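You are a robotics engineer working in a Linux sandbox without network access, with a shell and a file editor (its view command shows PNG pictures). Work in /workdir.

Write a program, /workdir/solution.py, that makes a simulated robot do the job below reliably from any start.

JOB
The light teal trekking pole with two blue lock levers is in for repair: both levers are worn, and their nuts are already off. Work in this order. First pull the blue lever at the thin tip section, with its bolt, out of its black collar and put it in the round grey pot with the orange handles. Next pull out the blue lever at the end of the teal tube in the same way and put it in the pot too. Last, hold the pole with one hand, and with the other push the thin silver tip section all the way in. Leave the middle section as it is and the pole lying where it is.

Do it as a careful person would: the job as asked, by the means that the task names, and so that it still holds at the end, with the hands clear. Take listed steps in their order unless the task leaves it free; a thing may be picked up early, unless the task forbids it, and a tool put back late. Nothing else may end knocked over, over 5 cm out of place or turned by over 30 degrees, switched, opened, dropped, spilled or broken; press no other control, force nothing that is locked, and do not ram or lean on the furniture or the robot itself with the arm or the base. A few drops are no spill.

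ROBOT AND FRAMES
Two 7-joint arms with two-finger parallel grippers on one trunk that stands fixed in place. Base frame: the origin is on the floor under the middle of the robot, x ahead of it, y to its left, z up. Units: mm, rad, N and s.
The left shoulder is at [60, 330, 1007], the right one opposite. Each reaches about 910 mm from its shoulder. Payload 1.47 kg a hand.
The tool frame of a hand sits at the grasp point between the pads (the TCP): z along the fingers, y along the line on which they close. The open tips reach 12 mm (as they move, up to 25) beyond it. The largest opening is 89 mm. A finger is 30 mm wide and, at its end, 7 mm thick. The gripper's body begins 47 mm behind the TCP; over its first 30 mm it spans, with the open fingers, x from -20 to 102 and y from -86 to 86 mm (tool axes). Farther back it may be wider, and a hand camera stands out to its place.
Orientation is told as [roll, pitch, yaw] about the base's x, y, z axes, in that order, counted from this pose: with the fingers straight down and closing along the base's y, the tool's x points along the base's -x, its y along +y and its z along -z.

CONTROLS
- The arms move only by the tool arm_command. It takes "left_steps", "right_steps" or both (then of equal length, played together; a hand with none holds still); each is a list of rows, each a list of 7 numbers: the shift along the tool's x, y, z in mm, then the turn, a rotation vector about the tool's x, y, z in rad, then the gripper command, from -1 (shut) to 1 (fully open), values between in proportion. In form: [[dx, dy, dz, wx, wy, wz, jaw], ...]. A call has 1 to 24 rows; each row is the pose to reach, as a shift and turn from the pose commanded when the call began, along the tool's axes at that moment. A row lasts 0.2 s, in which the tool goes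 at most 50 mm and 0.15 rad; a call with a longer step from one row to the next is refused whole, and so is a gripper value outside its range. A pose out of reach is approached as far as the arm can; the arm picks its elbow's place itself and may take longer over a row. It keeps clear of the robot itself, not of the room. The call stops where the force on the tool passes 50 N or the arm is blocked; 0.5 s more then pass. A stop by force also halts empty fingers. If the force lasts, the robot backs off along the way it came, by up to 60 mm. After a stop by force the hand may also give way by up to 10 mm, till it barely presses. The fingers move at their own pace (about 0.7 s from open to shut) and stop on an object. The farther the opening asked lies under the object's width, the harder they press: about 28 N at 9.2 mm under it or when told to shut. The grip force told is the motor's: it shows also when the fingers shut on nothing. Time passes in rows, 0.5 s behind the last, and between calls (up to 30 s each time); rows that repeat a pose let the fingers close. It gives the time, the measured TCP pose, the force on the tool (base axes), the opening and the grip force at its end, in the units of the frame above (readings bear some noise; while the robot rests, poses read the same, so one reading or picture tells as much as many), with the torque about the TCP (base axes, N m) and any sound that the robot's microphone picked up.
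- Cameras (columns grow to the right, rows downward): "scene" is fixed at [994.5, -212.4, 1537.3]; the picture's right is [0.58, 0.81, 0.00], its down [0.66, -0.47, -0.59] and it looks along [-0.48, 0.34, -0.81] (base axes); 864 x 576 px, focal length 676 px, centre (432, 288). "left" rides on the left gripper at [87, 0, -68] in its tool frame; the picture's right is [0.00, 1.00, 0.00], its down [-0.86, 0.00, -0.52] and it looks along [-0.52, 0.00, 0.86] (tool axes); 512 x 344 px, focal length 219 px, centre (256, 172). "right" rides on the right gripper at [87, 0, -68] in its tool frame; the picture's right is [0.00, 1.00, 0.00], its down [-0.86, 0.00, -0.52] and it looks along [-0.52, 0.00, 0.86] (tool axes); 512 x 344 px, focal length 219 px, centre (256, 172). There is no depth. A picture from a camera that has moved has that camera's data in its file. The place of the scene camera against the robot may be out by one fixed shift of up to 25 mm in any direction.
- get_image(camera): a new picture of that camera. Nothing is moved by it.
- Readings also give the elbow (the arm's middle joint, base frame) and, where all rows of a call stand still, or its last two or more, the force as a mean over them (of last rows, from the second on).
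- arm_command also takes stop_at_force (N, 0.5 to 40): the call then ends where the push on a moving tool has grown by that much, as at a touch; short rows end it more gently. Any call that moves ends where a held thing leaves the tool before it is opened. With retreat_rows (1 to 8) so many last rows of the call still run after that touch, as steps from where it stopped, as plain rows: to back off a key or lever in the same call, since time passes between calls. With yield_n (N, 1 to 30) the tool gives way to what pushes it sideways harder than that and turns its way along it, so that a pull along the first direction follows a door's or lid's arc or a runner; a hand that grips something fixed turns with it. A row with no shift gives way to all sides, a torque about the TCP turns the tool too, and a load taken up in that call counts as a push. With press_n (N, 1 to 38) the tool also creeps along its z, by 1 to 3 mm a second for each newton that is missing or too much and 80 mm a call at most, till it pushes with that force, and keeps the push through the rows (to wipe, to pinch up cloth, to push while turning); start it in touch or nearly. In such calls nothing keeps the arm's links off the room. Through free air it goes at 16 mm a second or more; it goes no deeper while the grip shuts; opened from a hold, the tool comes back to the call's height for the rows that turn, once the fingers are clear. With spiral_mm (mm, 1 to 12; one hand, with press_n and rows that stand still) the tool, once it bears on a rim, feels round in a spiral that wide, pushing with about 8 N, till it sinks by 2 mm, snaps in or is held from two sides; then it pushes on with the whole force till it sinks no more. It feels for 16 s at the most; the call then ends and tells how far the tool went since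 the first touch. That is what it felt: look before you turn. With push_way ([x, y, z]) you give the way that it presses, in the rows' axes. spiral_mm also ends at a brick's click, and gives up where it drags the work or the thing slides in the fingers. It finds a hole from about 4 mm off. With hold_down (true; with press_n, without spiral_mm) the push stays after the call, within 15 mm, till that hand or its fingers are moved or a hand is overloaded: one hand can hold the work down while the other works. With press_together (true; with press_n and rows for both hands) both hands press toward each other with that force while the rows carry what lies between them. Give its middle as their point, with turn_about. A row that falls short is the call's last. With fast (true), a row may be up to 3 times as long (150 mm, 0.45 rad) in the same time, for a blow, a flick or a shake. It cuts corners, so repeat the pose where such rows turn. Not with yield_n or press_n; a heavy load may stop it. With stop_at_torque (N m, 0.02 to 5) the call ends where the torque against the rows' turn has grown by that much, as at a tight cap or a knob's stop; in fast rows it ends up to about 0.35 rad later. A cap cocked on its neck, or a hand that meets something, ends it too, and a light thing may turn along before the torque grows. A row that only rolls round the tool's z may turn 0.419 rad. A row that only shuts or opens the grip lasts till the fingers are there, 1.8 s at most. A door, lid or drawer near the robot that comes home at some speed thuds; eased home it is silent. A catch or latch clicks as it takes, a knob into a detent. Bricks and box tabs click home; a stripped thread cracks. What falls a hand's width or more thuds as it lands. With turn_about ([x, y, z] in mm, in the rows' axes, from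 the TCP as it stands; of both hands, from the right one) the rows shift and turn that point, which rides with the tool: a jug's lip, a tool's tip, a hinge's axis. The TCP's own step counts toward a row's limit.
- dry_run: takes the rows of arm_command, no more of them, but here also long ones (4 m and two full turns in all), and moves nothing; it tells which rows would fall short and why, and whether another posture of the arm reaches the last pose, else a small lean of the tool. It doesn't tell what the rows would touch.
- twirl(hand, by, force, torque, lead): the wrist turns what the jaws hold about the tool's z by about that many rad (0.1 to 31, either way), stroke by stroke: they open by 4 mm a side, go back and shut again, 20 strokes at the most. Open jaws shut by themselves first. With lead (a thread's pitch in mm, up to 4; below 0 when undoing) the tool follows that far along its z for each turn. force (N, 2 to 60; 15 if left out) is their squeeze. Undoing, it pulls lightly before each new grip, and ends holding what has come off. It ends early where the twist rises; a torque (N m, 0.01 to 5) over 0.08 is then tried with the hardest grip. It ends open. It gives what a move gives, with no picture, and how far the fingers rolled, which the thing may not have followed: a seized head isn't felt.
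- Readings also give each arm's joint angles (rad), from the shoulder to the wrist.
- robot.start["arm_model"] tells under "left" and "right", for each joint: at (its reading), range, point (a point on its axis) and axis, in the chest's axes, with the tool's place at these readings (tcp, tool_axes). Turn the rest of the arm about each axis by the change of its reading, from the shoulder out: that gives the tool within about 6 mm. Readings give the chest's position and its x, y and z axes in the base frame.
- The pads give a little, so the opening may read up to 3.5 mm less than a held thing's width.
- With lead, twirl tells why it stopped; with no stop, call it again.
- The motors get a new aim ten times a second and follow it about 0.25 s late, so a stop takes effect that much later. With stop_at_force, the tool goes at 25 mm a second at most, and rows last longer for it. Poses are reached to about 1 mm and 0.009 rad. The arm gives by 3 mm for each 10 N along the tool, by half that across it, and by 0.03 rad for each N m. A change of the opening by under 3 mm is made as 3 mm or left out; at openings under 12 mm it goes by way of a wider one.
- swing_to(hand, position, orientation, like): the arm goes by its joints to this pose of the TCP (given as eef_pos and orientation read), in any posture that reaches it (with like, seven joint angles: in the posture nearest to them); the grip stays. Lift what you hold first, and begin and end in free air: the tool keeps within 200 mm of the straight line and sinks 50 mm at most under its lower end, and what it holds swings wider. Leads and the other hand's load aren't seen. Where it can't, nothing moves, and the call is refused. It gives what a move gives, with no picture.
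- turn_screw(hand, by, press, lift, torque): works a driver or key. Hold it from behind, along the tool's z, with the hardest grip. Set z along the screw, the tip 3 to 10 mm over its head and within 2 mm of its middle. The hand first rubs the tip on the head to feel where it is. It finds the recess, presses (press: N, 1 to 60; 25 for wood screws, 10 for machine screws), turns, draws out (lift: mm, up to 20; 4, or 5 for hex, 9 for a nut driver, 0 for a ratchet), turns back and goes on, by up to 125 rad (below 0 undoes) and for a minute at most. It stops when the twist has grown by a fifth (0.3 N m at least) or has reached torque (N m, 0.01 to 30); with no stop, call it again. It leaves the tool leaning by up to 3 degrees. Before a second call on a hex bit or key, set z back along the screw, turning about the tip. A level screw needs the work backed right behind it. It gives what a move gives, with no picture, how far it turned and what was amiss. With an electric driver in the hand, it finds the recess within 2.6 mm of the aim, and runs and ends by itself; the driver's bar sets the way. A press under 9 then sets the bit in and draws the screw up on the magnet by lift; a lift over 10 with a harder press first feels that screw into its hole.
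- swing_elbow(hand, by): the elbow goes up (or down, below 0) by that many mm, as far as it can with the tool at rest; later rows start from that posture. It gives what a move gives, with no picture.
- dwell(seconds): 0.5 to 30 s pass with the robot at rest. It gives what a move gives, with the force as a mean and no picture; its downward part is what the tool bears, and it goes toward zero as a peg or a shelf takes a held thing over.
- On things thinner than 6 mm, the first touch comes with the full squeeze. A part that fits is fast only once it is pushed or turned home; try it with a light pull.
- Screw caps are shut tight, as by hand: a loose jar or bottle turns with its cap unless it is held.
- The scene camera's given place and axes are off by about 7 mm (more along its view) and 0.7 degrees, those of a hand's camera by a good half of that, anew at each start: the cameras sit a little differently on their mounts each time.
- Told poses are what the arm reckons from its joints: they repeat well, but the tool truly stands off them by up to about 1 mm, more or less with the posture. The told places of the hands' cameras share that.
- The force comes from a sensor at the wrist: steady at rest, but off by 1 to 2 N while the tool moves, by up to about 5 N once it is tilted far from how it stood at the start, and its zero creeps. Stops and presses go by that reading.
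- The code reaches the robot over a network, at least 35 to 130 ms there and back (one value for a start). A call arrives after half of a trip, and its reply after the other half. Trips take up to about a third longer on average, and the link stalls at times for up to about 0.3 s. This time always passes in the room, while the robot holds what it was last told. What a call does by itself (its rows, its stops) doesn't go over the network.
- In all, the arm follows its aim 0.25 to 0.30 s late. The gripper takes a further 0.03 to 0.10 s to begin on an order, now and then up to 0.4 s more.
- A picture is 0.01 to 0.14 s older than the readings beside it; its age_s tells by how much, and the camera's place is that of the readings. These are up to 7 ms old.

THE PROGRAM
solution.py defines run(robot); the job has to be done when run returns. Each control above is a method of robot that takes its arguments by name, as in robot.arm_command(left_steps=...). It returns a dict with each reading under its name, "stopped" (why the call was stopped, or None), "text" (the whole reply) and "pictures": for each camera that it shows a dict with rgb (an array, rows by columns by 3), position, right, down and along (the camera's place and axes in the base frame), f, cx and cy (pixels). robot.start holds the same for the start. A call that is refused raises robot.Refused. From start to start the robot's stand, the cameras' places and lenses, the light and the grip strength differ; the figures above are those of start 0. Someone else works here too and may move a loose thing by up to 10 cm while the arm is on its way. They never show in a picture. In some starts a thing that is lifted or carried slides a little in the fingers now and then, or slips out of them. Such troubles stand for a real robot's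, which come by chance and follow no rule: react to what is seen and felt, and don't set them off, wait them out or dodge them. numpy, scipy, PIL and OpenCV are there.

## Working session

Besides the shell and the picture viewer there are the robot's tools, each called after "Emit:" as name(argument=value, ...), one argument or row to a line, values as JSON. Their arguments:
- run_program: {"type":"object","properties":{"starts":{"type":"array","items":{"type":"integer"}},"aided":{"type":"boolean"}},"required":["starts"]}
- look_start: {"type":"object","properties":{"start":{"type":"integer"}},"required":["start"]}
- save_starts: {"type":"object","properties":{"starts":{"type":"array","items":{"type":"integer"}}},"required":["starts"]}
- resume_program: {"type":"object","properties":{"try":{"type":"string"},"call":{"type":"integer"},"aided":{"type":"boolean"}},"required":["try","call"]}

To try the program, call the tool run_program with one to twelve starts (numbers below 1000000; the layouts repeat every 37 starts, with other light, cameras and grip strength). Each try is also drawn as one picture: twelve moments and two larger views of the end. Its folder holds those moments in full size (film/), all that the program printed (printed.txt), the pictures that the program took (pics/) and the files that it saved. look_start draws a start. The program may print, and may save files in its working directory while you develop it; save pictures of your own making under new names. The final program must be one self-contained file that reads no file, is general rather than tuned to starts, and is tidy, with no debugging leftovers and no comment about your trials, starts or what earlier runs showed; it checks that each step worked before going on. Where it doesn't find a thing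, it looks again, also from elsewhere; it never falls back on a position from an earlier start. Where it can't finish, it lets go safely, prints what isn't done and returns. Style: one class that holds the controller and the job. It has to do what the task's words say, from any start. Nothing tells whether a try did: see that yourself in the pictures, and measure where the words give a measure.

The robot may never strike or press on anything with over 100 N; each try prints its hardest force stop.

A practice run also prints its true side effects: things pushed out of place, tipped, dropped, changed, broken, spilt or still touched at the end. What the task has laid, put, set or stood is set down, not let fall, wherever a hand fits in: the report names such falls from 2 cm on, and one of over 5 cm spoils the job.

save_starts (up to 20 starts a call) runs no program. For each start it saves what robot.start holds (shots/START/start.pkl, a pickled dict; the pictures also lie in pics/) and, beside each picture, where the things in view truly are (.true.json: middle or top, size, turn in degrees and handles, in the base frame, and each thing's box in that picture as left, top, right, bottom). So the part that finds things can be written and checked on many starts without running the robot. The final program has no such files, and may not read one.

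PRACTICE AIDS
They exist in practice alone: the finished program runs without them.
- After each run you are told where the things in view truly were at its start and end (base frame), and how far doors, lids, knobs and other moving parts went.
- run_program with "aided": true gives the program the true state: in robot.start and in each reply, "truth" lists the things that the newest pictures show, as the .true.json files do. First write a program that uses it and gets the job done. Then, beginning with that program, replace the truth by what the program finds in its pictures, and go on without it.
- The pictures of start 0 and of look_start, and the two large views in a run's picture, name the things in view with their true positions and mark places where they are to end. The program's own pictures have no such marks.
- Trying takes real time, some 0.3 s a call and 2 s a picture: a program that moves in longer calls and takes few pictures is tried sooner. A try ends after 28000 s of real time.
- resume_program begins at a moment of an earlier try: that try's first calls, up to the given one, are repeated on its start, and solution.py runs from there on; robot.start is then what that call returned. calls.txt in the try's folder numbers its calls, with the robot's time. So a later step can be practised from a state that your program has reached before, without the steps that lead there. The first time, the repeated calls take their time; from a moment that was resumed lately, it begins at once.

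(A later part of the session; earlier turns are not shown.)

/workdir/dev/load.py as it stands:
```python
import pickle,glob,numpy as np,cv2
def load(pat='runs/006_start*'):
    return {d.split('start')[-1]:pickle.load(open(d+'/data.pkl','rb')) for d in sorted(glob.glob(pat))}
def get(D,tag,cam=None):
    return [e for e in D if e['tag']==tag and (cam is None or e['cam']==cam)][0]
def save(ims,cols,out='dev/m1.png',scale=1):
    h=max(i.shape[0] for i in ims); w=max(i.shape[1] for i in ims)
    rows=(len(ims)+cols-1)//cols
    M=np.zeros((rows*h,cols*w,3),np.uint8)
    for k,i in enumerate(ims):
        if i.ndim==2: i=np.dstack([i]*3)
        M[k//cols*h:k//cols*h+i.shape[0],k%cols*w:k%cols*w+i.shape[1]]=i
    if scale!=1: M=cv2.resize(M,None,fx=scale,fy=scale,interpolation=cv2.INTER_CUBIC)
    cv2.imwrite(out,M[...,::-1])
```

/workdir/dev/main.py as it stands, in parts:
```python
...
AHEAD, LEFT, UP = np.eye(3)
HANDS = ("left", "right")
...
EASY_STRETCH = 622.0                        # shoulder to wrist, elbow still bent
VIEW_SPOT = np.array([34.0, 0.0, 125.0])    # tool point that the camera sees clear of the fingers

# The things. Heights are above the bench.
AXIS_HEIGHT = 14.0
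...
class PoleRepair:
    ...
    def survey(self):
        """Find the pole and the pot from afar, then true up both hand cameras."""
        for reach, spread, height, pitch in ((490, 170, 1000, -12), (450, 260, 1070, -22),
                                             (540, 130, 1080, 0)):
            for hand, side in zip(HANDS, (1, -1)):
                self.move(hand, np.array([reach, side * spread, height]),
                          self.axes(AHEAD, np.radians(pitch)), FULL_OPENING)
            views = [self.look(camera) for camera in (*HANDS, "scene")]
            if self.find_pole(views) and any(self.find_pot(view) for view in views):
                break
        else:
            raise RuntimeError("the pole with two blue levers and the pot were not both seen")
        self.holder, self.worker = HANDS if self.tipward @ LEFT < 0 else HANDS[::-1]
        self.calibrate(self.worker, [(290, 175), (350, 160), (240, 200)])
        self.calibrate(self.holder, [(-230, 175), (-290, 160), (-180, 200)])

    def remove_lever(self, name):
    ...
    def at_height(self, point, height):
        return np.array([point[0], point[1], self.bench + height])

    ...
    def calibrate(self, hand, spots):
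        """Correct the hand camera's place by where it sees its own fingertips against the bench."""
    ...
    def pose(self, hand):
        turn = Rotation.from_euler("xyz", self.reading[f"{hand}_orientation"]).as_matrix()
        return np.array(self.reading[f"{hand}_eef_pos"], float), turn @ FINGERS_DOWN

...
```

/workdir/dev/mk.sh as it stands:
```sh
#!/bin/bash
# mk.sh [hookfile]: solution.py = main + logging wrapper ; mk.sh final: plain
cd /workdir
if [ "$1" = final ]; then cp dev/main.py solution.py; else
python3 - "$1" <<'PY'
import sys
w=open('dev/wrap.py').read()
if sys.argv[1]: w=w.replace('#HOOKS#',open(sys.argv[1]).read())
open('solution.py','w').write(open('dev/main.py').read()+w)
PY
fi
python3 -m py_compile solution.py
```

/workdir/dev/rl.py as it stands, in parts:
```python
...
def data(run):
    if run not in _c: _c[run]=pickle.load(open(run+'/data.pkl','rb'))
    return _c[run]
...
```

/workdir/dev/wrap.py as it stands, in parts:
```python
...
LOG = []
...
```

```bash
cd /workdir && sed -n 400,907p dev/main.py
```

```text
        view, points = stray
        middle = points.mean(axis=0)
        self.park(self.holder)
        own, other = (np.linalg.norm(middle - self.shoulder(hand)) for hand in (self.worker, self.holder))
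        if other < own - 30:
            self.swap_hands()
            return True

        room = self.room_around(view, middle)
        facings = self.facings(self.worker, -155, 25, 5)
        sides = np.cross(UP, facings)
        lows, highs = np.percentile((points - middle) @ sides.T, [0.5, 99.5], axis=0)
        widths = highs - lows
        for index in np.argsort(widths)[:np.sum(widths < widths.min() + 2)]:
            centre, opening = middle + (lows[index] + highs[index]) / 2 * sides[index], widths[index] + 11
            grip = self.fingertips_at(centre, facings[index])
            if grip and room(self.footprint(centre, facings[index], opening)).min() > 1:
                self.pinch_lever(*grip, opening)
                return True

        presses = []
        for facing, shift in product(self.facings(self.worker, -100, 20, 10), (0, -9, 9)):
            grip = self.fingertips_at(middle + shift * facing, facing)
            needed = self.footprint(middle + shift * facing, facing, 0)
            if grip:
                presses.append((min(room(needed).min(), 5) - abs(shift) / 5 - 20 * grip[1][2, 2], grip, needed))
        if not presses:
            raise RuntimeError(f"the {name} lever lies out of reach")
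        _, grip, needed = max(presses, key=lambda press: press[0])
        way = max(self.facings(self.worker, 0, 345, 15), key=lambda way: -5 * way @ AHEAD + sum(
            min(room(needed + length * way).min(), length / 2) for length in (6, 15, 30, 50)))
        self.slide_lever(*grip, 50 * way)
        return True

    def fingertips_at(self, point, facing):
        """The TCP's place and the most upright axes that bring the fingertips to a point, if any."""
        for pitch in np.radians([0, -10, 10, -20, 20, -30, 30]):
            axes = self.axes(facing, pitch)
            position = point - axes @ (-8 * np.sign(pitch), 0, FINGER_REACH)
            if self.reaches(self.worker, position, axes):
                return position, axes
        return None

    @staticmethod
    def footprint(centre, facing, opening):
        """Points of the bench that the two fingers need free."""
        spots = np.array(list(product(np.linspace(-1, 1, 7) * FINGER_HALF_WIDTH, (-1, 1), (0, 1, 2))))
        asides = spots[:, 1] * (opening / 2 + spots[:, 2] * FINGER_THICKNESS)
        return centre + np.outer(spots[:, 0], facing) + np.outer(asides, np.cross(UP, facing))

    def pinch_lever(self, position, axes, opening):
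        hand, over = self.worker, self.at_height(position, TRAVEL_HEIGHT)
        self.travel(hand, over, axes, opening)
        gripped = self.grip_at(hand, position, axes, opening, gap=0.5)
        self.carrying = gripped is not None and gripped > 2.5
        if not (self.carrying and self.carry(over, axes)):
            self.release(hand, slack=8)

    def slide_lever(self, position, axes, shift):
        """Press on the lever with the shut fingers and draw it along the bench."""
        hand = self.worker
        touching = self.bench + self.finger_depth(axes, 0)
        self.travel(hand, self.at_height(position, TRAVEL_HEIGHT), axes, 0)
        clear = self.move(hand, np.array([*position[:2], touching + 24]), step=5, stop_at_force=4)
        if clear and self.touch_down(hand, touching + 1):
            self.move(hand, contact=True, press_n=5)
            self.move(hand, self.aim[hand][0] + shift, step=4, contact=True, press_n=5)
        self.move(hand, self.at_height(self.aim[hand][0], TRAVEL_HEIGHT), step=15)

    # ------------------------------------------------------------------ finding things

    def find_pole(self, views):
        """Place a level teal tube by two views; it is the pole if two levers stand beyond one end."""
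        for first, second in combinations(views, 2):
            for one, other, order in product(self.teal_bars(first), self.teal_bars(second), (1, -1)):
                ends, gaps = zip(*(self.triangulate(first, a, second, b)
                                   for a, b in zip(one, other[::order])))
                span = ends[1] - ends[0]
                if max(gaps) > 30 or abs(span[2]) > 25 or abs(np.linalg.norm(span) - TUBE_LENGTH) > 35:
                    continue
                self.bench = (ends[0][2] + ends[1][2]) / 2 - AXIS_HEIGHT
                for (end, way), view in product(((ends[0], -span), (ends[1], span)), views):
                    self.origin, self.tipward = end, self.level(way)
                    levers = self.standing_levers(view)
                    if len(levers) == 2:
                        for name, lever in zip(("upper", "lower"), levers):
                            self.seats[name], self.seated[name] = lever
                        return True
        self.bench = None
        return False

    def teal_bars(self, view):
        """The two end pixels of each long teal patch."""
        bars = []
        for pixels in self.patches(view["teal"] & view["free"], 80):
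            middle, way = self.main_axis(pixels)
            along = (pixels - middle) @ way
            if np.ptp(along) ** 2 > 5 * len(pixels):
                bars.append([middle + t * way for t in (along.min(), along.max())])
        return bars

    def track_pole(self, view):
        """Update the pole's position from the teal tube's end and the pole's outline."""
        ways = Rotation.from_rotvec(np.outer(np.radians(np.arange(-40, 41)), UP)).apply(self.tipward)

        def outline(through, way):
            cover, free = self.cover(view, through, way, np.arange(-150, 220, 3.0), [-18, -4, 0, 4, 18])
            return (cover[:, 1:4].mean(axis=1) - cover[:, ::4].min(axis=1))[free[:, 2]].sum()

        for pixels in self.patches(view["teal"] & view["free"], 150):
            points = self.on_plane(view, pixels, self.bench + AXIS_HEIGHT)
            middle = points.mean(axis=0)
            way = max(ways, key=lambda way: outline(middle, way))
            top = self.on_plane(view, pixels, self.bench + AXIS_HEIGHT + TUBE_WIDTH / 3)
            end = middle + np.percentile((top - middle) @ way, 99.5) * way
            width = 3.7 * np.std((points - middle) @ np.cross(UP, way))
            beyond = self.rectify(view, "free", end + 10 * way, way, [0], [0]).all()
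            if (beyond and np.ptp(points @ way) > 25 and 12 < width < 32
                    and np.linalg.norm(end - self.origin) < 170):
                self.origin, self.tipward = end, self.level(way)
                self.align_pole(view, np.arange(-200.0, 280.0))
                return True
        return False

    def cover(self, view, start, way, places, across):
        """How surely something pale covers the bench on a grid, and which of its points are in view."""
        warmth, free = (self.rectify(view, layer, start, way, places, across) for layer in ("warmth", "free"))
        return np.clip(2.5 * (0.8 - warmth / view["bench_warmth"]), 0, 1), free

    def align_pole(self, view, places):
        """Fit the pole's axis to its outline against the bench."""
        across = np.arange(-20, 20.1, 0.5)
        start = self.on_pole(0, AXIS_HEIGHT)
        cover, free = self.cover(view, start, self.tipward, places, across)
        width = 0.5 * cover.sum(axis=1)
        centre = (cover @ across) / (cover.sum(axis=1) + 1e-6)
        keep = free.all(axis=1) & (width > 4) & (width < 23)
        if keep.sum() > 40:
            for tolerance in (4, 2, 1):
                slope, offset = np.polyfit(places[keep], centre[keep], 1)
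                error = abs(centre - offset - slope * places)
                keep &= error <= max(tolerance, np.median(error[keep]))
            side = np.cross(UP, self.tipward)
            self.origin = start + offset * side
            self.tipward = self.level(self.tipward + slope * side)

    def trace_tip(self, view, expected):
        """The place where the pole's outline ends, or None if it runs on out of view."""
        places = np.arange(self.seats["lower"] - 40, expected + 120)
        self.align_pole(view, places)
        across = np.arange(-15, 15.1, 0.5)
        core, flanks = abs(across) <= 3, abs(across) >= 10
        warmth, light, free = (
            self.rectify(view, layer, self.on_pole(0, AXIS_HEIGHT - 1), self.tipward, places, across)
            for layer in ("warmth", "light", "free"))
        warmth /= view["bench_warmth"]
        paler, darker = (np.median(layer[:, flanks], axis=1) - layer[:, core].mean(axis=1)
                         for layer in (warmth, light))
        free = free.all(axis=1)
        there = free & ((paler > 0.2) | ((darker > 0.2) & (warmth[:, core].mean(axis=1) < 0.5)))
        there = ndimage.binary_opening(ndimage.binary_closing(there, np.ones(9)), np.ones(15))
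        if not there.any():
            return expected - 80
        last = np.flatnonzero(there)[-1]
        return places[last] if free[last:last + 15].sum() == 15 else None

    def track_collar(self, view):
        """Update the place of the lower collar from where the pole's outline steps down."""
        places = self.collar() + np.arange(-45.0, 60)
        cover, free = self.cover(view, self.on_pole(0, AXIS_HEIGHT), self.tipward, places, np.arange(-20.0, 21))
        width = cover.sum(axis=1) * free.all(axis=1)
        for index in range(len(places) - 15, 8, -1):
            after = width[index + 1:index + 15]
            if width[index - 8:index + 1].min() > 19 and 8 < after.min() and after.max() <= 19:
                self.seats["lower"] = places[index] - COLLAR_FACE
                return

    def standing_levers(self, view):
        """Place and offset of each blade that stands on the pole, from the teal tube outward."""
        levers = []
        for middle, area, points in self.blue_patches(view, BLADE_HEIGHT):
            place = np.percentile((points - self.origin) @ self.tipward, [1, 99]).mean()
            aside = (middle - self.origin) @ self.forward()
            if 0 < place < 380 and abs(aside) < 45 and 100 < area < 2500:
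                levers.append((place, aside))
        return sorted(levers)

    def lever_near(self, view, place):
        return next((lever for lever in self.standing_levers(view) if abs(lever[0] - place) < 30), None)

    def stray_lever(self, view, near, radius):
        """The points of a lever that lies neither in the pot nor in a collar."""
        def distance(ray, point):
            return np.linalg.norm(view["position"] + ray * (point - view["position"])[2] / ray[2] - point)

        for middle, area, points in self.blue_patches(view, 7):
            ray = middle - view["position"]
            if (70 < area < 1200 and np.linalg.norm(middle - near) < radius
                    and distance(ray, self.at_height(self.pot, POT_HEIGHT)) > POT_RADIUS - 4
                    and all(distance(ray, self.lever_position(name)) > 22 for name in self.seated)):
                return points
        return None

    def room_around(self, view, lever):
        """A function that tells how far points near a lying lever are from all other things."""
        grid = np.arange(-110.0, 110.1)
        warmth, blue = (self.rectify(view, layer, lever, AHEAD, grid, grid) for layer in ("warmth", "blue"))
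        x, y = np.meshgrid(grid, grid, indexing="ij")
        itself = ndimage.binary_dilation(blue & (np.hypot(x, y) < 24), iterations=4)
        things = ndimage.binary_opening((warmth < 0.35 * view["bench_warmth"]) & ~itself, np.ones((7, 7)))
        things |= np.hypot(x + lever[0] - self.pot[0], y + lever[1] - self.pot[1]) < POT_RADIUS + 1
        room = ndimage.distance_transform_edt(~things) - ndimage.distance_transform_edt(things)
        return lambda points: ndimage.map_coordinates(room, (points - lever)[:, :2].T - grid[0], order=1)

    def blue_patches(self, view, height):
        """Middle, area and points of each blue patch, taken to lie at a height above the bench."""
        found = []
        for pixels in self.patches(view["blue"] & view["free"], 10):
            points = self.on_plane(view, pixels, self.bench + height)
            middle = points.mean(axis=0)
            ray = middle - view["position"]
            pixel_area = (ray @ view["along"]) ** 3 / (view["f"] ** 2 * -ray[2])
            found.append((middle, len(pixels) * pixel_area, points))
        return found

    def find_pot(self, view, near=None):
        """Match a grey disc in the plane of the rim; from afar it must show orange handles too."""
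        cell, half = (3.0, 480) if near is None else (1.5, 240)
        centre = self.at_height(self.origin if near is None else near, POT_HEIGHT)
        grid = np.arange(-half, half + 1, cell)
        warmth, free, orange = (self.rectify(view, layer, centre, AHEAD, grid, grid)
                                for layer in ("warmth", "free", "orange"))
        grey = np.clip(5 * (0.45 - warmth / view["bench_warmth"]), -1, 1) * free
        steps = np.arange(-int(110 / cell), int(110 / cell) + 1) * cell
        radius = np.hypot(*np.meshgrid(steps, steps)) - POT_RADIUS

        def mean_over(layer, inner, outer):
            ring = ((radius > inner) & (radius <= outer)).astype(np.float32)
            return cv2.filter2D(layer.astype(np.float32), -1, ring / ring.sum(),
                                borderType=cv2.BORDER_CONSTANT)

        score = (mean_over(grey, -12, 0) + mean_over(grey, -POT_RADIUS, -12) / 2
                 - mean_over(grey, 0, 12)) / 2.5
        if near is None:
            score[mean_over(orange & free, -5, 30) < 0.004] = 0
        row, column = np.unravel_index(score.argmax(), score.shape)
        if score[row, column] < max(0.22, 0.62 * mean_over(free, -12, 12)[row, column]):
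            return False
        self.pot = self.at_height(centre + grid[row] * AHEAD + grid[column] * LEFT, POT_FLOOR)
        return True

    def clear_spot(self, view, standing):
        """The TCP's place and axes that keep the fingers and the lever farthest from the spare parts.

        A lever held standing is set on its bolt at a slant and lies down ahead of the fingers.
        """
        hand = self.worker
        grid = np.arange(-80.0, 80.1)
        light, blue = (self.rectify(view, layer, self.pot + 4 * UP, AHEAD, grid, grid)
                       for layer in ("light", "blue"))
        radius = np.hypot(*np.meshgrid(grid, grid))
        detail = ndimage.gaussian_gradient_magnitude(light, 1.2)
        clutter = np.clip(detail / 0.03 - 1, 0, 3) * (radius < POT_RADIUS - 17)
        other_lever = ndimage.binary_dilation(blue, iterations=6)
        clutter = ndimage.gaussian_filter(np.where(other_lever, -0.4, clutter), 4)

        pitch, length = (LAYING_PITCH, (-26, 40)) if standing else (0, (-30, 30))
        fingers = (-24, 12) if standing else (-16, 16)
        outline = np.array([(u, v) for u in range(*length, 4) for v in range(-24, 25, 4)
                            if abs(v) <= 12 or (fingers[0] <= u <= fingers[1] and v % 8 == 0)], float)
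        corners = np.array(list(product(fingers, (-25, 25))), float)
        ends = np.array([(length[0] + 4, 0), (length[1] - 6, 0)], float)
        options = []
        for facing in self.facings(hand, -75, 20, 7.5):
            turn = np.array([facing[:2], np.cross(UP, facing)[:2]])
            for spot in product(np.arange(-45, 46, 3.0), repeat=2):
                if (np.linalg.norm(spot + corners @ turn, axis=1).max() < POT_RADIUS - 11
                        and np.linalg.norm(spot + ends @ turn, axis=1).max() < POT_RADIUS - 9):
                    rows, columns = np.round(spot + outline @ turn - grid[0]).astype(int).T
                    options.append((clutter[rows, columns].mean(), spot, facing))
        options.sort(key=lambda option: option[0])
        for slant, (_, spot, facing) in product((1, 0.6, 0.2, -0.3), options[:15]):
            axes = self.axes(facing, slant * pitch)
            position = self.at_height(self.pot + (*spot, 0), TRAVEL_HEIGHT)
            if self.reaches(hand, position, axes):
                return position, axes
        raise RuntimeError("the pot is out of reach")

    def calibrate(self, hand, spots):
        """Correct the hand camera's place by where it sees its own fingertips against the bench."""
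        axes = self.axes(self.forward(), 0)
        for place, back in spots:
            self.travel(hand, self.on_pole(place, TRAVEL_HEIGHT + 20) - back * self.forward(), axes, FULL_OPENING)
            shift = self.camera_error(self.look(hand), *self.pose(hand), self.width(hand))
            if shift is not None:
                self.camera_shift[hand] += shift
                return
        print(f"The {hand} camera could not be checked against the fingers; using it as mounted.")

    def camera_error(self, view, position, axes, opening):
        """The camera's true place less its given one, in tool axes, or None if the tips are unclear."""
        cell = 0.2
        xs, ys = np.arange(36, -16, -cell), np.arange(-68, 68, cell)
        tips = position + OPEN_FINGER_REACH * axes[:, 2]
        tan = self.rectify(view, "tan", tips, axes[:, 0], xs, ys, axes[:, 1])
        fronts, insides = [], []
        for side in (-1, 1):
            half, distance = tan[:, side * ys > 28], abs(ys[side * ys > 28])
            dark, bright = np.percentile(half[half > 0], [2, 55])
            labels, count = ndimage.label(half < dark + 0.4 * (bright - dark))
            if bright < 1.8 * dark or not count:
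                return None
            finger = labels == 1 + np.bincount(labels.ravel())[1:].argmax()
            rows = np.flatnonzero(finger.sum(axis=1) * cell > 3)
            if len(rows) < 45 or rows[0] < 10:
                return None
            edge = [distance[row].min() for row in finger[rows[20:45]]]
            if np.ptp(edge) > 1.5:
                return None
            fronts.append(xs[rows[0]])
            insides.append(side * np.mean(edge))
        given = axes.T @ (view["position"] - tips)
        seen = np.array([np.mean(fronts), np.mean(insides), 0])
        true = FINGER_HALF_WIDTH * AHEAD + (given - seen) * opening / np.ptp(insides)
        return true - given if np.ptp(fronts) < 3 and np.linalg.norm(true - given) < 22 else None

    # ------------------------------------------------------------------ pictures

    def look(self, camera):
        """Take a picture and add the colour layers and the part that the fingers leave free."""
        view = dict(self.robot.get_image(camera=camera)["pictures"][camera])
        colour = cv2.GaussianBlur(view["rgb"].astype(np.float32), (0, 0), 0.7) + 10
        red, green, blue = np.moveaxis(np.log(colour), 2, 0)
        warmth = red - blue
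        view.update(
            light=np.log(colour.mean(axis=2)), warmth=warmth, tan=2 * colour[..., 0] - colour[..., 2],
            bench_warmth=max(np.percentile(warmth, 70), 0.25),
            teal=(green - red > 0.28) & (abs(blue - green) < 0.17),
            blue=np.where(colour[..., 2] < 250, (blue - green > 0.2) & (warmth < -0.42),
                          (blue - green > 0.08) & (warmth < -0.22)),
            orange=(red - green > 0.33) & (green - blue > 0.5),
            free=np.ones(warmth.shape, bool))
        if camera in HANDS:
            position, axes = self.pose(camera)
            view["position"] = view["position"] + axes @ self.camera_shift[camera]
            gap = 0 if self.opening[camera] == 0 else self.width(camera) / 2 - 4
            marks = np.array([[FINGER_HALF_WIDTH + 4, 0, FINGER_REACH],
                              [-FINGER_HALF_WIDTH, -gap, FINGER_REACH],
                              [-FINGER_HALF_WIDTH, gap, FINGER_REACH]])
            (_, top), (left, _), (right, _) = self.project(view, position + marks @ axes.T).astype(int)
            view["free"][top:, :left] = view["free"][top:, right:] = False
        return view

    @staticmethod
    def project(view, points):
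        offset = points - view["position"]
        depth = np.maximum(offset @ view["along"], 1e-3)
        return np.stack([view["cx"] - 0.5 + view["f"] * (offset @ view["right"]) / depth,
                         view["cy"] - 0.5 + view["f"] * (offset @ view["down"]) / depth], axis=-1)

    @staticmethod
    def rays(view, pixels):
        slopes = (np.asarray(pixels) + 0.5 - (view["cx"], view["cy"])) / view["f"]
        return view["along"] + slopes @ np.array([view["right"], view["down"]])

    def on_plane(self, view, pixels, z):
        """Where the pixels' rays meet a level plane; rays that miss it end far away."""
        rays = self.rays(view, pixels)
        return view["position"] + rays * (z - view["position"][2]) / np.minimum(rays[:, 2:], -1e-3)

    def triangulate(self, first, pixel, second, other_pixel):
        """The point nearest to two rays, and the gap between them."""
        one, other = self.rays(first, pixel), self.rays(second, other_pixel)
        a, b = np.linalg.lstsq(np.column_stack([one, -other]),
                               second["position"] - first["position"], rcond=None)[0]
        p, q = first["position"] + a * one, second["position"] + b * other
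        return (p + q) / 2, np.linalg.norm(p - q)

    def rectify(self, view, layer, start, way, rows, columns, side=None):
        """Sample a layer on a grid in a plane: rows along the way, columns to its side."""
        side = np.cross(UP, way) if side is None else side
        points = start + np.multiply.outer(rows, way)[:, None] + np.multiply.outer(columns, side)
        pixels = np.clip(self.project(view, points), -1e4, 1e4).astype(np.float32)
        sampled = cv2.remap(view[layer].astype(np.float32), pixels, None, cv2.INTER_LINEAR)
        return sampled > 0.5 if view[layer].dtype == bool else sampled

    @staticmethod
    def patches(mask, smallest):
        """The pixels (column, row) of each connected patch, largest first."""
        closed = cv2.morphologyEx(mask.astype(np.uint8), cv2.MORPH_CLOSE, np.ones((3, 3), np.uint8))
        _, labels, stats, _ = cv2.connectedComponentsWithStats(closed)
        sizes = stats[1:, cv2.CC_STAT_AREA]
        return [np.argwhere(labels == index + 1)[:, ::-1].astype(float)
                for index in np.argsort(-sizes) if sizes[index] >= smallest]

    @staticmethod
    def main_axis(points):
        return points.mean(axis=0), np.linalg.eigh(np.cov(points.T))[1][:, -1]

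    @staticmethod
    def level(way):
        return np.array([way[0], way[1], 0]) / np.hypot(way[0], way[1])

    # ------------------------------------------------------------------ the arms

    def pose(self, hand):
        turn = Rotation.from_euler("xyz", self.reading[f"{hand}_orientation"]).as_matrix()
        return np.array(self.reading[f"{hand}_eef_pos"], float), turn @ FINGERS_DOWN

    def force(self, hand):
        return np.array(self.reading[f"{hand}_ft_force"], float)

    def width(self, hand):
        return self.reading[f"{hand}_width"]

    @staticmethod
    def axes(facing, pitch):
        """Tool axes with the fingers down, the camera behind them and the wrist pitched ahead."""
        side = np.cross(UP, facing)
        return Rotation.from_rotvec(pitch * side).as_matrix() @ np.column_stack([-facing, side, -UP])

    @staticmethod
    def facings(hand, outward, inward, step):
        """Level directions within the wrist's range, in degrees from straight ahead."""
        angles = np.radians(np.arange(outward, inward + 1, step)) * (1 if hand == "right" else -1)
        return [np.cos(angle) * AHEAD + np.sin(angle) * LEFT for angle in angles]

    @staticmethod
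    def finger_depth(axes, opening):
        """How far the lowest corner of the fingers lies under the TCP."""
        return abs(axes[2]) @ (FINGER_HALF_WIDTH, opening / 2 + FINGER_THICKNESS, FINGER_REACH)

    def shoulder(self, hand):
        return np.add(self.reading["chest position"], self.robot.start["arm_model"][hand]["point"][0])

    def reaches(self, hand, position, axes):
        x, y, z = axes.T @ (position - WRIST_BACK * axes[:, 2] - self.shoulder(hand))
        return np.hypot(np.hypot(x, y) - WRIST_ASIDE, z) < EASY_STRETCH

    def move(self, hand, position=None, axes=None, opening=None, step=40, contact=False, **guard):
        """Go in a straight line and settle; tell whether the tool got there without a stop."""
        position = self.aim[hand][0] if position is None else position
        axes = self.aim[hand][1] if axes is None else axes
        if opening is not None:
            self.opening[hand] = opening
        jaw = 2 * self.opening[hand] / FULL_OPENING - 1
        while True:
            start, start_axes = self.aim[hand]
            shift = start_axes.T @ (position - start)
            turn = Rotation.from_matrix(start_axes.T @ axes).as_rotvec()
            count = int(max(np.linalg.norm(shift) / step, np.linalg.norm(turn) / 0.12) + 0.999) or 1
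            parts = np.arange(1, min(count, 21) + 1) / count
            rows = [[*(part * shift).tolist(), *(part * turn).tolist(), jaw] for part in parts]
            self.reading = self.robot.arm_command(**{f"{hand}_steps": rows + rows[-1:] * 3}, **guard)
            goal = start + parts[-1] * (position - start)
            goal_axes = start_axes @ Rotation.from_rotvec(parts[-1] * turn).as_matrix()
            at, at_axes = self.pose(hand)
            miss = np.linalg.norm(at - goal)
            twist = Rotation.from_matrix(at_axes.T @ goal_axes).magnitude()
            failed = bool(self.reading["stopped"]) or (not contact and (miss > 8 or twist > 0.06))
            drifted = not contact and not guard and (miss > 1.5 or twist > 0.012)
            self.aim[hand] = (at, at_axes) if failed or drifted else (goal, goal_axes)
            if failed or parts[-1] == 1:
                return not failed

    def travel(self, hand, position, axes, opening=None):
        """Rise clear of all things, then go to a pose in free air."""
        here = self.aim[hand][0]
        if here[2] < self.bench + TRAVEL_HEIGHT - 10:
            self.move(hand, self.at_height(here, TRAVEL_HEIGHT), step=20)
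        if not (self.move(hand, position, axes, opening) or self.move(hand, position, axes)):
            print(f"The {hand} hand falls short of {position.round()}.")

    def touch_down(self, hand, lowest):
        """Lower the hand slowly, to that height at most; tell whether it touched something."""
        here = self.aim[hand][0]
        self.move(hand, np.array([here[0], here[1], lowest]), step=2, stop_at_force=2.5)
        return bool(self.reading["stopped"])

    def grip_at(self, hand, point, axes, opening, gap=3):
        """Feel for the bench with the fingers astride a point, lift off it and close; give the width."""
        touching = self.bench + self.finger_depth(axes, opening)
        closing = axes[:, 1]
        x, y, _ = point - closing * closing[2] * (touching + gap - point[2]) / (1 - closing[2] ** 2)
        self.move(hand, np.array([x, y, self.aim[hand][0][2]]), axes, opening)
        clear = self.move(hand, np.array([x, y, touching + 18]), step=5, stop_at_force=4)
        if not (clear and self.touch_down(hand, touching - 50)):
            return None
        self.move(hand, np.array([x, y, self.aim[hand][0][2] + gap]))
        return self.close(hand)

    def close(self, hand):
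        self.move(hand, opening=0, contact=True)
        return self.width(hand)

    def release(self, hand, slack=20):
        """Open the fingers a little, if they are shut, and lift them clear."""
        if self.opening[hand] == 0:
            self.move(hand, opening=min(self.width(hand) + slack, FULL_OPENING))
        if hand == self.worker:
            self.carrying = False
        here = self.aim[hand][0]
        if here[2] < self.bench + TRAVEL_HEIGHT:
            self.move(hand, self.at_height(here, TRAVEL_HEIGHT), step=15)


def run(robot):
    PoleRepair(robot).run()
```

```bash
cd /workdir && cat dev/wrap.py; cat dev/brief.sh; cat dev/rl.py; ls runs | tail -20; ls dev
```

```text
# ---- development logging
import functools, pickle, sys
np.set_printoptions(precision=1, suppress=True, linewidth=220)
LOG = []
DATA = []
HOOKS = {}
def _fmt(x):
    if isinstance(x, dict): return 'view'
    if isinstance(x, np.ndarray) and x.shape == (3, 3): return 'R' + str(np.degrees(Rotation.from_matrix(x @ FINGERS_DOWN).as_euler('xyz')).round())
    if isinstance(x, np.ndarray) and x.ndim == 2: return 'pts' + str(x.mean(0))
    if isinstance(x, (list, tuple)): return '(' + ','.join(_fmt(y) for y in x) + ')'
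    if isinstance(x, (float, np.floating)): return '%.1f' % x
    return str(x)
def _wrap(name, depth=[0]):
    f = getattr(PoleRepair, name)
    @functools.wraps(f)
    def g(self, *a, **k):
        if 'pre_' + name in HOOKS: HOOKS['pre_' + name](self, *a, **k)
        i = len(LOG); LOG.append('  ' * depth[0] + name + _fmt(a) + (' '.join('%s=%s' % (q, _fmt(v)) for q, v in k.items())))
        depth[0] += 1
        try: r = f(self, *a, **k)
        finally: depth[0] -= 1
        LOG[i] += ' -> ' + _fmt(r)
        R = self.reading
        if name == 'move':
            h = a[0]; LOG[i] += ' | t%.0f at %s F%s w%.1f %s' % (R['time_s'], R[h + '_eef_pos'], R[h + '_ft_force'], R[h + '_width'], R['stopped'] or '')
            LOG[i] += ' '.join(l for l in R['text'].split('\n') if not l.startswith(('time_s', 'left', 'right', 'chest', 'stopped')))[:200]
        if name in ('track_pole', 'find_pole', 'trace_tip', 'track_collar') and self.origin is not None: LOG[i] += ' | o%s dir%.0f bench %s seats %s' % (self.origin, self.tipward[0] * 1000, _fmt(self.bench), {q: round(v) for q, v in self.seats.items()})
        if name == 'find_pot': LOG[i] += ' | pot %s' % self.pot
        if name == 'pot_has_gained_lever': LOG[i] += ' | area %.0f' % self.blue_in_pot
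        if name == 'look':
            LOG[i] += ' #%d' % len(DATA)
            DATA.append(dict(cam=a[0], caller=sys._getframe(1).f_code.co_name, read=self.reading, pic={q: r[q] for q in ('rgb','position','right','down','along','f','cx','cy')}, state=pickle.loads(pickle.dumps({q: v for q, v in vars(self).items() if q not in ('robot', 'reading')}))))
        if 'post_' + name in HOOKS: HOOKS['post_' + name](self, r, *a, **k)
        return r
    setattr(PoleRepair, name, g)
for _n in ('survey remove_lever push_tip_in withdraw hold_pole sight_tip slide_to_stop sight_lever pull_lever lay_in_pot sight_pot pot_has_gained_lever '
           'give_way find_stray_lever park swap_hands fetch_stray_lever pinch_lever slide_lever lever_near track_collar find_pole track_pole trace_tip stray_lever find_pot clear_spot camera_error look move grip_at release').split():
    if hasattr(PoleRepair, _n): _wrap(_n)
#HOOKS#
def run(robot):
    try: PoleRepair(robot).run()
    finally:
        open('log.txt', 'w').write('\n'.join(LOG) + '\n')
        pickle.dump(DATA, open('data.pkl', 'wb'))
#!/bin/bash
# brief.sh rundir : the recovery-relevant lines
grep -h "swap\|DROPPED\|SHIFT\|^[a-z]\|pinch_lever\|slide_lever\|grip_at\|sight_lever\|lay_in_pot\|gained\|find_stray\|sight_tip\|slide_to" $1/log.txt | cut -c1-140
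"""replay helper: J,v = at(rundir, index)"""
import sys; sys.path.insert(0,'dev')
from load import save
import pickle, glob, numpy as np, cv2, main, inspect, textwrap
from main import *
np.set_printoptions(precision=1,suppress=True,linewidth=200)
ST=pickle.load(open('shots/0/start.pkl','rb'))
class Fake:
    Refused=KeyError
    def __init__(s): s.start=ST
    def get_image(s,camera): return dict(pictures={camera:s.pic})
_c={}
def data(run):
    if run not in _c: _c[run]=pickle.load(open(run+'/data.pkl','rb'))
    return _c[run]
def at(run,i):
    e=data(run)[i]; J=PoleRepair(Fake()); vars(J).update(pickle.loads(pickle.dumps(e['state']))); J.reading=e['read']
    p=dict(e['pic'])
    if e['cam'] in HANDS: p['position']=p['position']-J.pose(e['cam'])[1]@J.camera_shift[e['cam']]
    J.robot.pic=p
    return J,J.look(e['cam'])
def spy(name):
    """make method store its locals in self.L at return"""
    f=getattr(PoleRepair,name)
    def g(self,*a,**k):
        def tr(frame,ev,arg):
            if frame.f_code is f.__code__ and ev=='return': self.L=dict(frame.f_locals)
        sys.setprofile(tr)
        try: return f(self,*a,**k)
        finally: sys.setprofile(None)
    setattr(PoleRepair,name,g)
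016_start8
017_start2
017_start4
017_start8
018_start0
018_start1
019_start1
019_start7
020_start1095
020_start207
020_start2206
020_start318
020_start3317
020_start429
020_start4428
020_start540
020_start651
020_start762
020_start873
020_start984
aided_collect.py
base.py
brief.sh
h_drop.py
h_move.py
h_tmp.py
h_tube.py
kin.py
load.py
m1.png
m2.png
main.py
mk.sh
mont.py
offline.py
rl.py
t2.py
t3.py
t4.py
t5.py
t6.py
t_cal.py
t_pics.py
t_pot.py
t_spot.py
wrap.py
```

```bash
cd /workdir && cat dev/kin.py; grep -n "falls short\|False |" runs/020_start984/log.txt | cut -c1-260; cat runs/020_start984/printed.txt; python3 - <<'E'
import pickle,numpy as np
s=pickle.load(open('shots/0/start.pkl','rb'))
for h in ('left','right'):
    m=s['arm_model'][h]
    print(h); 
    for k,v in m.items(): print(' ',k,np.round(v,3).tolist())
E
```

```text
import pickle,numpy as np,sys
sys.path.insert(0,'dev')
from base import *
from scipy.optimize import least_squares
d=pickle.load(open('shots/0/start.pkl','rb'))
M=d['arm_model']
def fk(h,q):
    m=M[h]; R=np.eye(3); t=np.zeros(3); pts=[]
    for a,p,at,qq in zip(m['axis'],m['point'],m['at'],q):
        p=np.array(p); pts.append(R@p+t+[0,0,1007])
        r=Rot.from_rotvec(np.array(a)*(qq-at)).as_matrix()
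        t=R@(p-r@p)+t; R=R@r
    return R@np.array(m['tcp'])+t+[0,0,1007], R@np.array(m['tool_axes']).T, pts
def ik(h,p,R,q0=None):
    m=M[h]; q0=np.array(m['at']) if q0 is None else q0
    lo,hi=np.array(m['range']).T.copy(); lo[3]=0.4; lo[6]=-9; hi[6]=9
    def f(q):
        pp,RR,pts=fk(h,q)
        return np.r_[pp-p,300*Rot.from_matrix(RR.T@R).as_rotvec(),0.05*(q-q0)]
    s=least_squares(f,q0,bounds=(lo,hi))
    pts=fk(h,s.x)[2]
    return s.x,np.linalg.norm(s.fun[:6]),np.linalg.norm(pts[4]-pts[0]),pts[3]
if __name__=='__main__':
    for name,h,ps,Rs in [
      ('upper lever','right',[(703,8,760),(653,58,760),(603,8,760),(753,58,760)],[(a,Ry(-np.radians(a))@R0) for a in(0,15,25)]),
      ('middle','left',[(720,-45,735),(670,-95,735),(620,-45,735),(770,-95,735)],[((a,b),Ry(-np.radians(b))@Rx(-np.radians(a))@Rz(np.pi/2)@R0) for a,b in((30,0),(40,0),(30,15),(40,15))]),
      ('teal','left',[(720,180,735),(670,130,735),(620,180,735)],[((a,b),Ry(-np.radians(b))@Rx(-np.radians(a))@Rz(np.pi/2)@R0) for a,b in((0,0),(30,0),(30,15))]),
      ('tip','right',[(720,-370,735),(720,-210,735),(670,-160,735),(770,-160,735)],[(a,Ry(-np.radians(a))@R0) for a in(0,15)]),
      ]:
        for p in ps:
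            for a,R in Rs:
                q,e,w,el=ik(h,np.array(p,float),R); print(name,p,a,q,'err %.1f wrist %.0f'%(e,w),el.round())
24:      move(left,[720. 175. 692.])step=2 stop_at_force=2.5 -> False | t21 at [720.6, 175.5, 735.6] F[0.0, -0.2, 0.7] w48.4 stopped in row 15 (left hand): the force on the tool changed by as much as was asked; the commanded pose now lies on the row's line, as
53:    move(right,[598.2 -45.1 726.9])step=2 stop_at_force=2.5 -> False | t54 at [598.1, -44.7, 757.9] F[-0.1, -0.3, -0.2] w18.8 stopped in row 13 (right hand): the force on the tool changed by as much as was asked; the commanded pose now lies on the row's lin
65:    move(right,[696.9   9.1 939.9],R[  0. -15.  -0.],45) -> False | t61 at [664.0, -8.6, 884.5] F[-0.1, -0.4, -0.1] w44.8 
66:    move(right,[696.9   9.1 939.9],R[  0. -15.  -0.]) -> False | t62 at [669.6, -5.7, 895.1] F[-0.4, -0.2, 0.0] w44.8 
91:    move(right,[604.2 -45.1 726.9])step=2 stop_at_force=2.5 -> False | t87 at [604.2, -44.6, 758.9] F[0.0, -0.1, 0.2] w19.2 stopped in row 11 (right hand): the force on the tool changed by as much as was asked; the commanded pose now lies on the row's line,
95:  pot_has_gained_lever() -> False | area 649
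117:    move(right,[678.6  46.4 921.5],R[  0. -20.   0.],45) -> False | t107 at [684.4, 31.0, 918.4] F[-0.2, -0.2, 0.6] w45.2 
118:    move(right,[678.6  46.4 921.5],R[  0. -20.   0.]) -> False | t108 at [683.6, 32.4, 918.2] F[-0.2, -0.3, 0.1] w45.2 
141:      move(left,[717.1 -39.  689.2])step=2 stop_at_force=2.5 -> False | t128 at [717.2, -38.4, 738.1] F[0.1, -0.2, 0.9] w48.4 stopped in row 12 (left hand): the force on the tool changed by as much as was asked; the commanded pose now lies on the row's lin
152:    move(right,[ 718.8 -328.8  686.5])step=2 stop_at_force=2.5 -> False | t142 at [719.3, -328.4, 736.1] F[-1.3, -0.7, -0.2] w40.0 stopped in row 12 (right hand): the force on the tool changed by as much as was asked; the commanded pose now lies on the row
The right hand falls short of [697.   9. 940.].
The right hand falls short of [679.  46. 922.].
Done: both levers are in the pot and the tip section is in.
left
  at [0.677, -0.307, -0.254, 2.067, -0.077, 1.373, -2.691]
  range [[-3.054, 3.054], [-2.025, 2.059], [-3.054, 3.054], [-0.052, 3.159], [-3.054, 3.054], [-1.658, 3.107], [-3.054, 3.054]]
  point [[60.0, 330.0, 0.0], [60.0, 330.0, 0.0], [-9.0, 385.4, 279.3], [37.1, 365.4, 294.7], [355.8, 218.3, 302.9], [355.8, 218.3, 302.9], [424.2, 185.2, 205.9]]
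  axis [[0.0, 0.0, -1.0], [0.626, 0.78, 0.0], [0.235, -0.189, -0.953], [0.419, 0.905, -0.076], [-0.883, 0.426, 0.197], [0.434, 0.901, -0.0], [0.001, 0.0, 1.0]]Traceback (most recent call last):
  File "<stdin>", line 6, in <module>
    return _wrapfunc(a, 'round', decimals=decimals, out=out)
    return _wrapit(obj, method, *args, **kwds)
    result = getattr(arr, method)(*args, **kwds)
numpy._core._exceptions._UFuncOutputCastingError: Cannot cast ufunc 'multiply' output from dtype('float64') to dtype('bool') with casting rule 'same_kind'
```

```bash
cd /workdir && python3 - <<'E'
import pickle,numpy as np,glob
np.set_printoptions(precision=2,suppress=True,linewidth=200)
for run in ['runs/020_start984','runs/020_start651','runs/020_start207']:
    D=pickle.load(open(run+'/data.pkl','rb'))
    print(run)
    for i,e in enumerate(D):
        if e['cam']=='scene': continue
        r=e['read'];h=e['cam']
        print(i,h[0],e['caller'][:14].ljust(14),np.round(r[h+'_eef_pos']),np.round(np.degrees(r[h+'_orientation'])),np.array(r[h+'_joint angles']))
E
```

```text
runs/020_start984
0 l survey         [ 490.  170. 1000.] [ -0. -12.   0.] [ 1.39 -0.33 -0.91  2.2  -0.43  1.   -2.45]
1 r survey         [ 490. -170. 1000.] [  0. -12.  -0.] [ 1.46 -0.37 -0.96  2.19 -0.47  1.02 -2.41]
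3 r calibrate      [ 539. -256.  845.] [ 0.  0. -1.] [ 2.28 -0.43 -2.07  2.13 -0.5   0.86 -2.62]
4 l calibrate      [544. 264. 845.] [-0. -0. -0.] [ 0.33  0.23 -0.2   2.14  0.07  0.78 -3.06]
5 l sight_pole     [718. 173. 825.] [ 0. 30. 89.] [ 0.17  0.85 -0.14  1.26  0.72  1.11 -1.86]
6 r look_at_collar [ 696. -106.  940.] [  0. -15.   0.] [ 2.9  -0.72 -2.27  1.41 -0.74  1.07 -2.4 ]
7 r look_at_collar [ 696. -109.  820.] [  0. -15.  -0.] [ 2.88 -0.9  -2.31  1.51 -0.95  0.88 -2.25]
8 r look_at        [625. -19. 835.] [ 0. 10. -0.] [ 3.06 -1.35 -1.7   1.   -1.18  1.68 -2.23]
9 r lay_in_pot     [598. -45. 821.] [  0.  25. -15.] [ 3.   -1.43 -1.67  0.93 -1.01  1.78 -2.05]
10 r look_at        [629. -22. 829.] [ 0. 10. -0.] [ 3.06 -1.41 -1.62  0.98 -1.28  1.73 -2.23]
11 r look_at_collar [670.  -6. 895.] [ 0. -5. -1.] [ 3.07 -1.34 -1.55  1.02 -1.46  1.66 -2.19]
12 r look_at_collar [695.   8. 820.] [  0. -15.  -0.] [ 3.01 -1.43 -1.66  1.18 -1.64  1.41 -2.08]
13 r look_at        [636. -20. 829.] [ 0.  8. -0.] [ 3.06 -1.43 -1.59  0.97 -1.32  1.72 -2.23]
14 r lay_in_pot     [604. -45. 819.] [-0. 15.  8.] [ 2.99 -1.44 -1.58  1.07 -1.26  1.8  -2.33]
15 r look_at        [630. -26. 828.] [-0. 11.  1.] [ 3.07 -1.42 -1.61  0.96 -1.28  1.75 -2.25]
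16 r look_at        [640.  -8. 945.] [  0. -10.  -0.] [ 2.92 -1.21 -1.54  1.27 -1.38  1.61 -2.07]
17 r look_at        [721. -54. 895.] [  0. -10.  -0.] [ 3.   -1.31 -1.64  0.99 -1.44  1.54 -2.29]
18 r look_at        [684.  32. 918.] [  0. -19.  -0.] [ 3.06 -1.32 -1.54  1.15 -1.64  1.54 -2.06]
19 r look_at        [561. -21. 933.] [ 0. 10.  0.] [ 2.92 -1.32 -1.4   1.25 -1.22  1.88 -2.03]
20 r look_at        [ 655. -171.  952.] [ 0. 10.  0.] [ 2.82 -1.28 -1.43  0.96 -1.28  1.98 -2.42]
21 l sight_pole     [719. -41. 820.] [-6. 30. 87.] [ 0.51  1.03 -0.19  1.03  0.79  0.94 -1.59]
22 r sight_tip      [ 721. -353.  819.] [  0.  30. -90.] [ 2.32 -1.64 -1.42  1.09 -1.2   1.53 -1.29]
23 r sight_tip      [ 718. -203.  820.] [  0.  30. -90.] [ 2.46 -1.64 -1.46  1.24 -1.22  1.38 -1.04]
runs/020_start651
0 l survey         [ 490.  170. 1000.] [  0. -12.  -0.] [ 1.58 -0.44 -1.05  2.19 -0.56  1.06 -2.35]
1 r survey         [ 490. -170. 1000.] [  0. -12.  -0.] [ 0.3  -0.2   0.09  2.22 -0.07  0.93 -2.72]
3 r calibrate      [ 536. -258.  846.] [-0.  0.  0.] [ 0.18  0.2  -0.03  2.16  0.01  0.78 -3.  ]
4 l calibrate      [536. 263. 846.] [-0.  0. -0.] [ 2.15 -0.51 -1.94  2.13 -0.61  0.91 -2.57]
5 l sight_pole     [711. 173. 827.] [ 0. 30. 90.] [ 2.69 -1.   -2.32  1.35 -0.18  0.95 -1.41]
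6 l sight_pole     [720. 176. 826.] [ 0. 30. 90.] [ 2.71 -1.03 -2.32  1.29 -0.19  0.98 -1.41]
7 r look_at_collar [ 693. -105.  939.] [ -0. -15.  -0.] [ 0.36  0.54  0.01  1.46 -0.14  0.9  -2.7 ]
8 r look_at_collar [ 692. -110.  820.] [ -0. -15.   0.] [ 0.37  0.68 -0.02  1.6  -0.14  0.63 -2.69]
9 r look_at        [622. -16. 835.] [-0. 10.  0.] [ 0.43  0.89  0.1   1.08  0.    1.33 -2.65]
10 r lay_in_pot     [592. -51. 820.] [-0. 25. -7.] [ 0.33  0.98  0.13  0.98  0.11  1.56 -2.62]
11 r look_at        [627. -21. 830.] [ 0. 10. -0.] [ 0.4   0.91  0.13  1.07 -0.02  1.32 -2.65]
12 r look_at_collar [693.   9. 940.] [  0. -15.  -0.] [ 0.49  0.75  0.06  1.11 -0.2   1.06 -2.53]
13 r look_at_collar [692.   9. 820.] [  0. -15.  -0.] [ 0.51  0.86  0.02  1.27 -0.2   0.79 -2.49]
14 r look_at        [631. -21. 830.] [ 0. 10. -0.] [ 0.38  0.93  0.16  1.03 -0.04  1.34 -2.64]
15 r lay_in_pot     [597. -46. 820.] [  0.  25. -15.] [ 0.28  0.97  0.19  1.01  0.12  1.51 -2.48]
16 r look_at        [628. -23. 829.] [-0. 10.  0.] [ 0.39  0.92  0.15  1.05 -0.04  1.34 -2.65]
17 l sight_pole     [717. -39. 820.] [-6. 30. 87.] [ 3.06 -1.24 -2.19  1.07 -0.53  0.85 -1.04]
18 r sight_tip      [ 716. -354.  820.] [  0.  30. -90.] [-0.21  0.89  0.01  1.2   0.54  1.22 -2.  ]
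19 r sight_tip      [ 715. -203.  820.] [ -0.  30. -91.] [-0.01  0.83  0.08  1.32  0.55  1.04 -1.82]
runs/020_start207
0 l survey         [ 490.  170. 1000.] [  0. -12.   0.] [ 1.11 -0.25 -0.67  2.2  -0.3   0.97 -2.55]
1 r survey         [ 490. -170. 1000.] [ -0. -12.  -0.] [ 1.43 -0.35 -0.94  2.19 -0.46  1.01 -2.43]
3 r calibrate      [ 541. -258.  847.] [-0. -0. -0.] [ 0.45  0.22 -0.3   2.15  0.09  0.78 -3.06]
4 l calibrate      [541. 263. 847.] [ 0. -0. -0.] [ 0.38  0.22 -0.25  2.15  0.07  0.78 -3.06]
5 l sight_pole     [716. 173. 827.] [ 0. 30. 90.] [ 0.23  0.85 -0.22  1.28  0.78  1.12 -1.87]
6 r look_at_collar [ 695. -107.  940.] [  0. -15.  -0.] [ 0.53  0.55 -0.22  1.46  0.03  0.9  -2.8 ]
7 r look_at_collar [ 698. -109.  820.] [  0. -15.  -0.] [ 0.52  0.7  -0.21  1.57  0.07  0.63 -2.81]
8 r look_at        [631. -16. 837.] [ 0. 10. -0.] [ 0.52  0.93 -0.08  1.01  0.14  1.36 -2.72]
9 r lay_in_pot     [595. -52. 820.] [ -0.  25. -15.] [ 0.43  0.94 -0.1   1.05  0.33  1.52 -2.59]
10 r look_at        [629. -22. 829.] [ 0. 10.  0.] [ 0.51  0.92 -0.08  1.05  0.15  1.34 -2.73]
11 r look_at_collar [697.  15. 940.] [  0. -15.  -0.] [ 0.65  0.79 -0.2   1.05  0.02  1.08 -2.63]
12 r look_at_collar [697.  12. 820.] [  0. -15.  -0.] [ 0.64  0.89 -0.17  1.23  0.    0.81 -2.6 ]
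13 r look_at        [632. -20. 829.] [ 0. 10.  0.] [ 0.5   0.93 -0.05  1.02  0.13  1.35 -2.72]
14 r lay_in_pot     [594. -52. 820.] [  0.  25. -15.] [ 0.41  0.94 -0.06  1.05  0.3   1.52 -2.59]
15 r look_at        [629. -21. 829.] [-0. 10. -0.] [ 0.49  0.92 -0.04  1.03  0.12  1.35 -2.71]
16 l sight_pole     [721. -42. 820.] [-6. 30. 87.] [ 0.48  1.04 -0.13  1.    0.72  0.93 -1.57]
17 r sight_tip      [ 722. -356.  819.] [ -0.  30. -90.] [-0.1   0.94 -0.19  1.11  0.69  1.3  -2.05]
18 r sight_tip      [ 720. -206.  819.] [  0.  30. -90.] [ 0.1   0.86 -0.11  1.27  0.69  1.11 -1.89]
```

```bash
cd /workdir && cp dev/main.py dev/main_before_swing.py && python3 - <<'E'
s=open('dev/main.py').read()
s=s.replace('''VIEW_SPOT = np.array([34.0, 0.0, 125.0])    # tool point that the camera sees clear of the fingers
''','''VIEW_SPOT = np.array([34.0, 0.0, 125.0])    # tool point that the camera sees clear of the fingers
WORKING_POSTURE = [0.4, 0.3, -0.1, 1.8, 0.0, 1.0, -2.8]
''')
s=s.replace('''        self.holder, self.worker = HANDS if self.tipward @ LEFT < 0 else HANDS[::-1]
        self.calibrate(self.worker''','''        self.holder, self.worker = HANDS if self.tipward @ LEFT < 0 else HANDS[::-1]
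        for hand, side in zip(HANDS, (1, -1)):
            self.take_posture(hand, self.at_height((570, side * 220), 260))
        self.calibrate(self.worker''')
s=s.replace('''    def travel(self, hand, position, axes, opening=None):
''','''    def take_posture(self, hand, position):
        """Swing to a place in free air, into the posture that leaves the shoulder most room to turn."""
        try:
            self.reading = self.robot.swing_to(hand=hand, position=position.tolist(),
                                               orientation=[0, 0, 0], like=WORKING_POSTURE)
        except self.robot.Refused:
            print(f"The {hand} arm keeps the posture that it has.")
        self.aim[hand] = self.pose(hand)

    def travel(self, hand, position, axes, opening=None):
''')
open('dev/main.py','w').write(s)
w=open('dev/wrap.py').read()
w=w.replace("'give_way find_stray_lever","'take_posture give_way find_stray_lever")
w=w.replace("        if name == 'find_pot':","        if name == 'take_posture': LOG[i] += ' | t%.0f %s %s %s' % (R['time_s'], R[a[0] + '_eef_pos'], R[a[0] + '_joint angles'], R['stopped'])\n        if name == 'find_pot':")
open('dev/wrap.py','w').write(w)
E
cat > dev/joints.py <<'E'
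import pickle,numpy as np,sys
np.set_printoptions(precision=2,suppress=True,linewidth=200)
for run in sys.argv[1:]:
    D=pickle.load(open(run+'/data.pkl','rb'))
    o={'left':[],'right':[]}
    for e in D[3:]:
        if e['cam']!='scene': o[e['cam']].append(e['read'][e['cam']+'_joint angles'])
    print(run,*['%s j1max %.2f j2min %.2f j7min %.2f n%d'%(h[0],np.array(q)[:,0].max(),np.array(q)[:,1].min(),np.array(q)[:,6].min(),len(q)) for h,q in o.items()], 't',D[-1]['read']['time_s'])
E
dev/mk.sh
```

```text
(no output)
```

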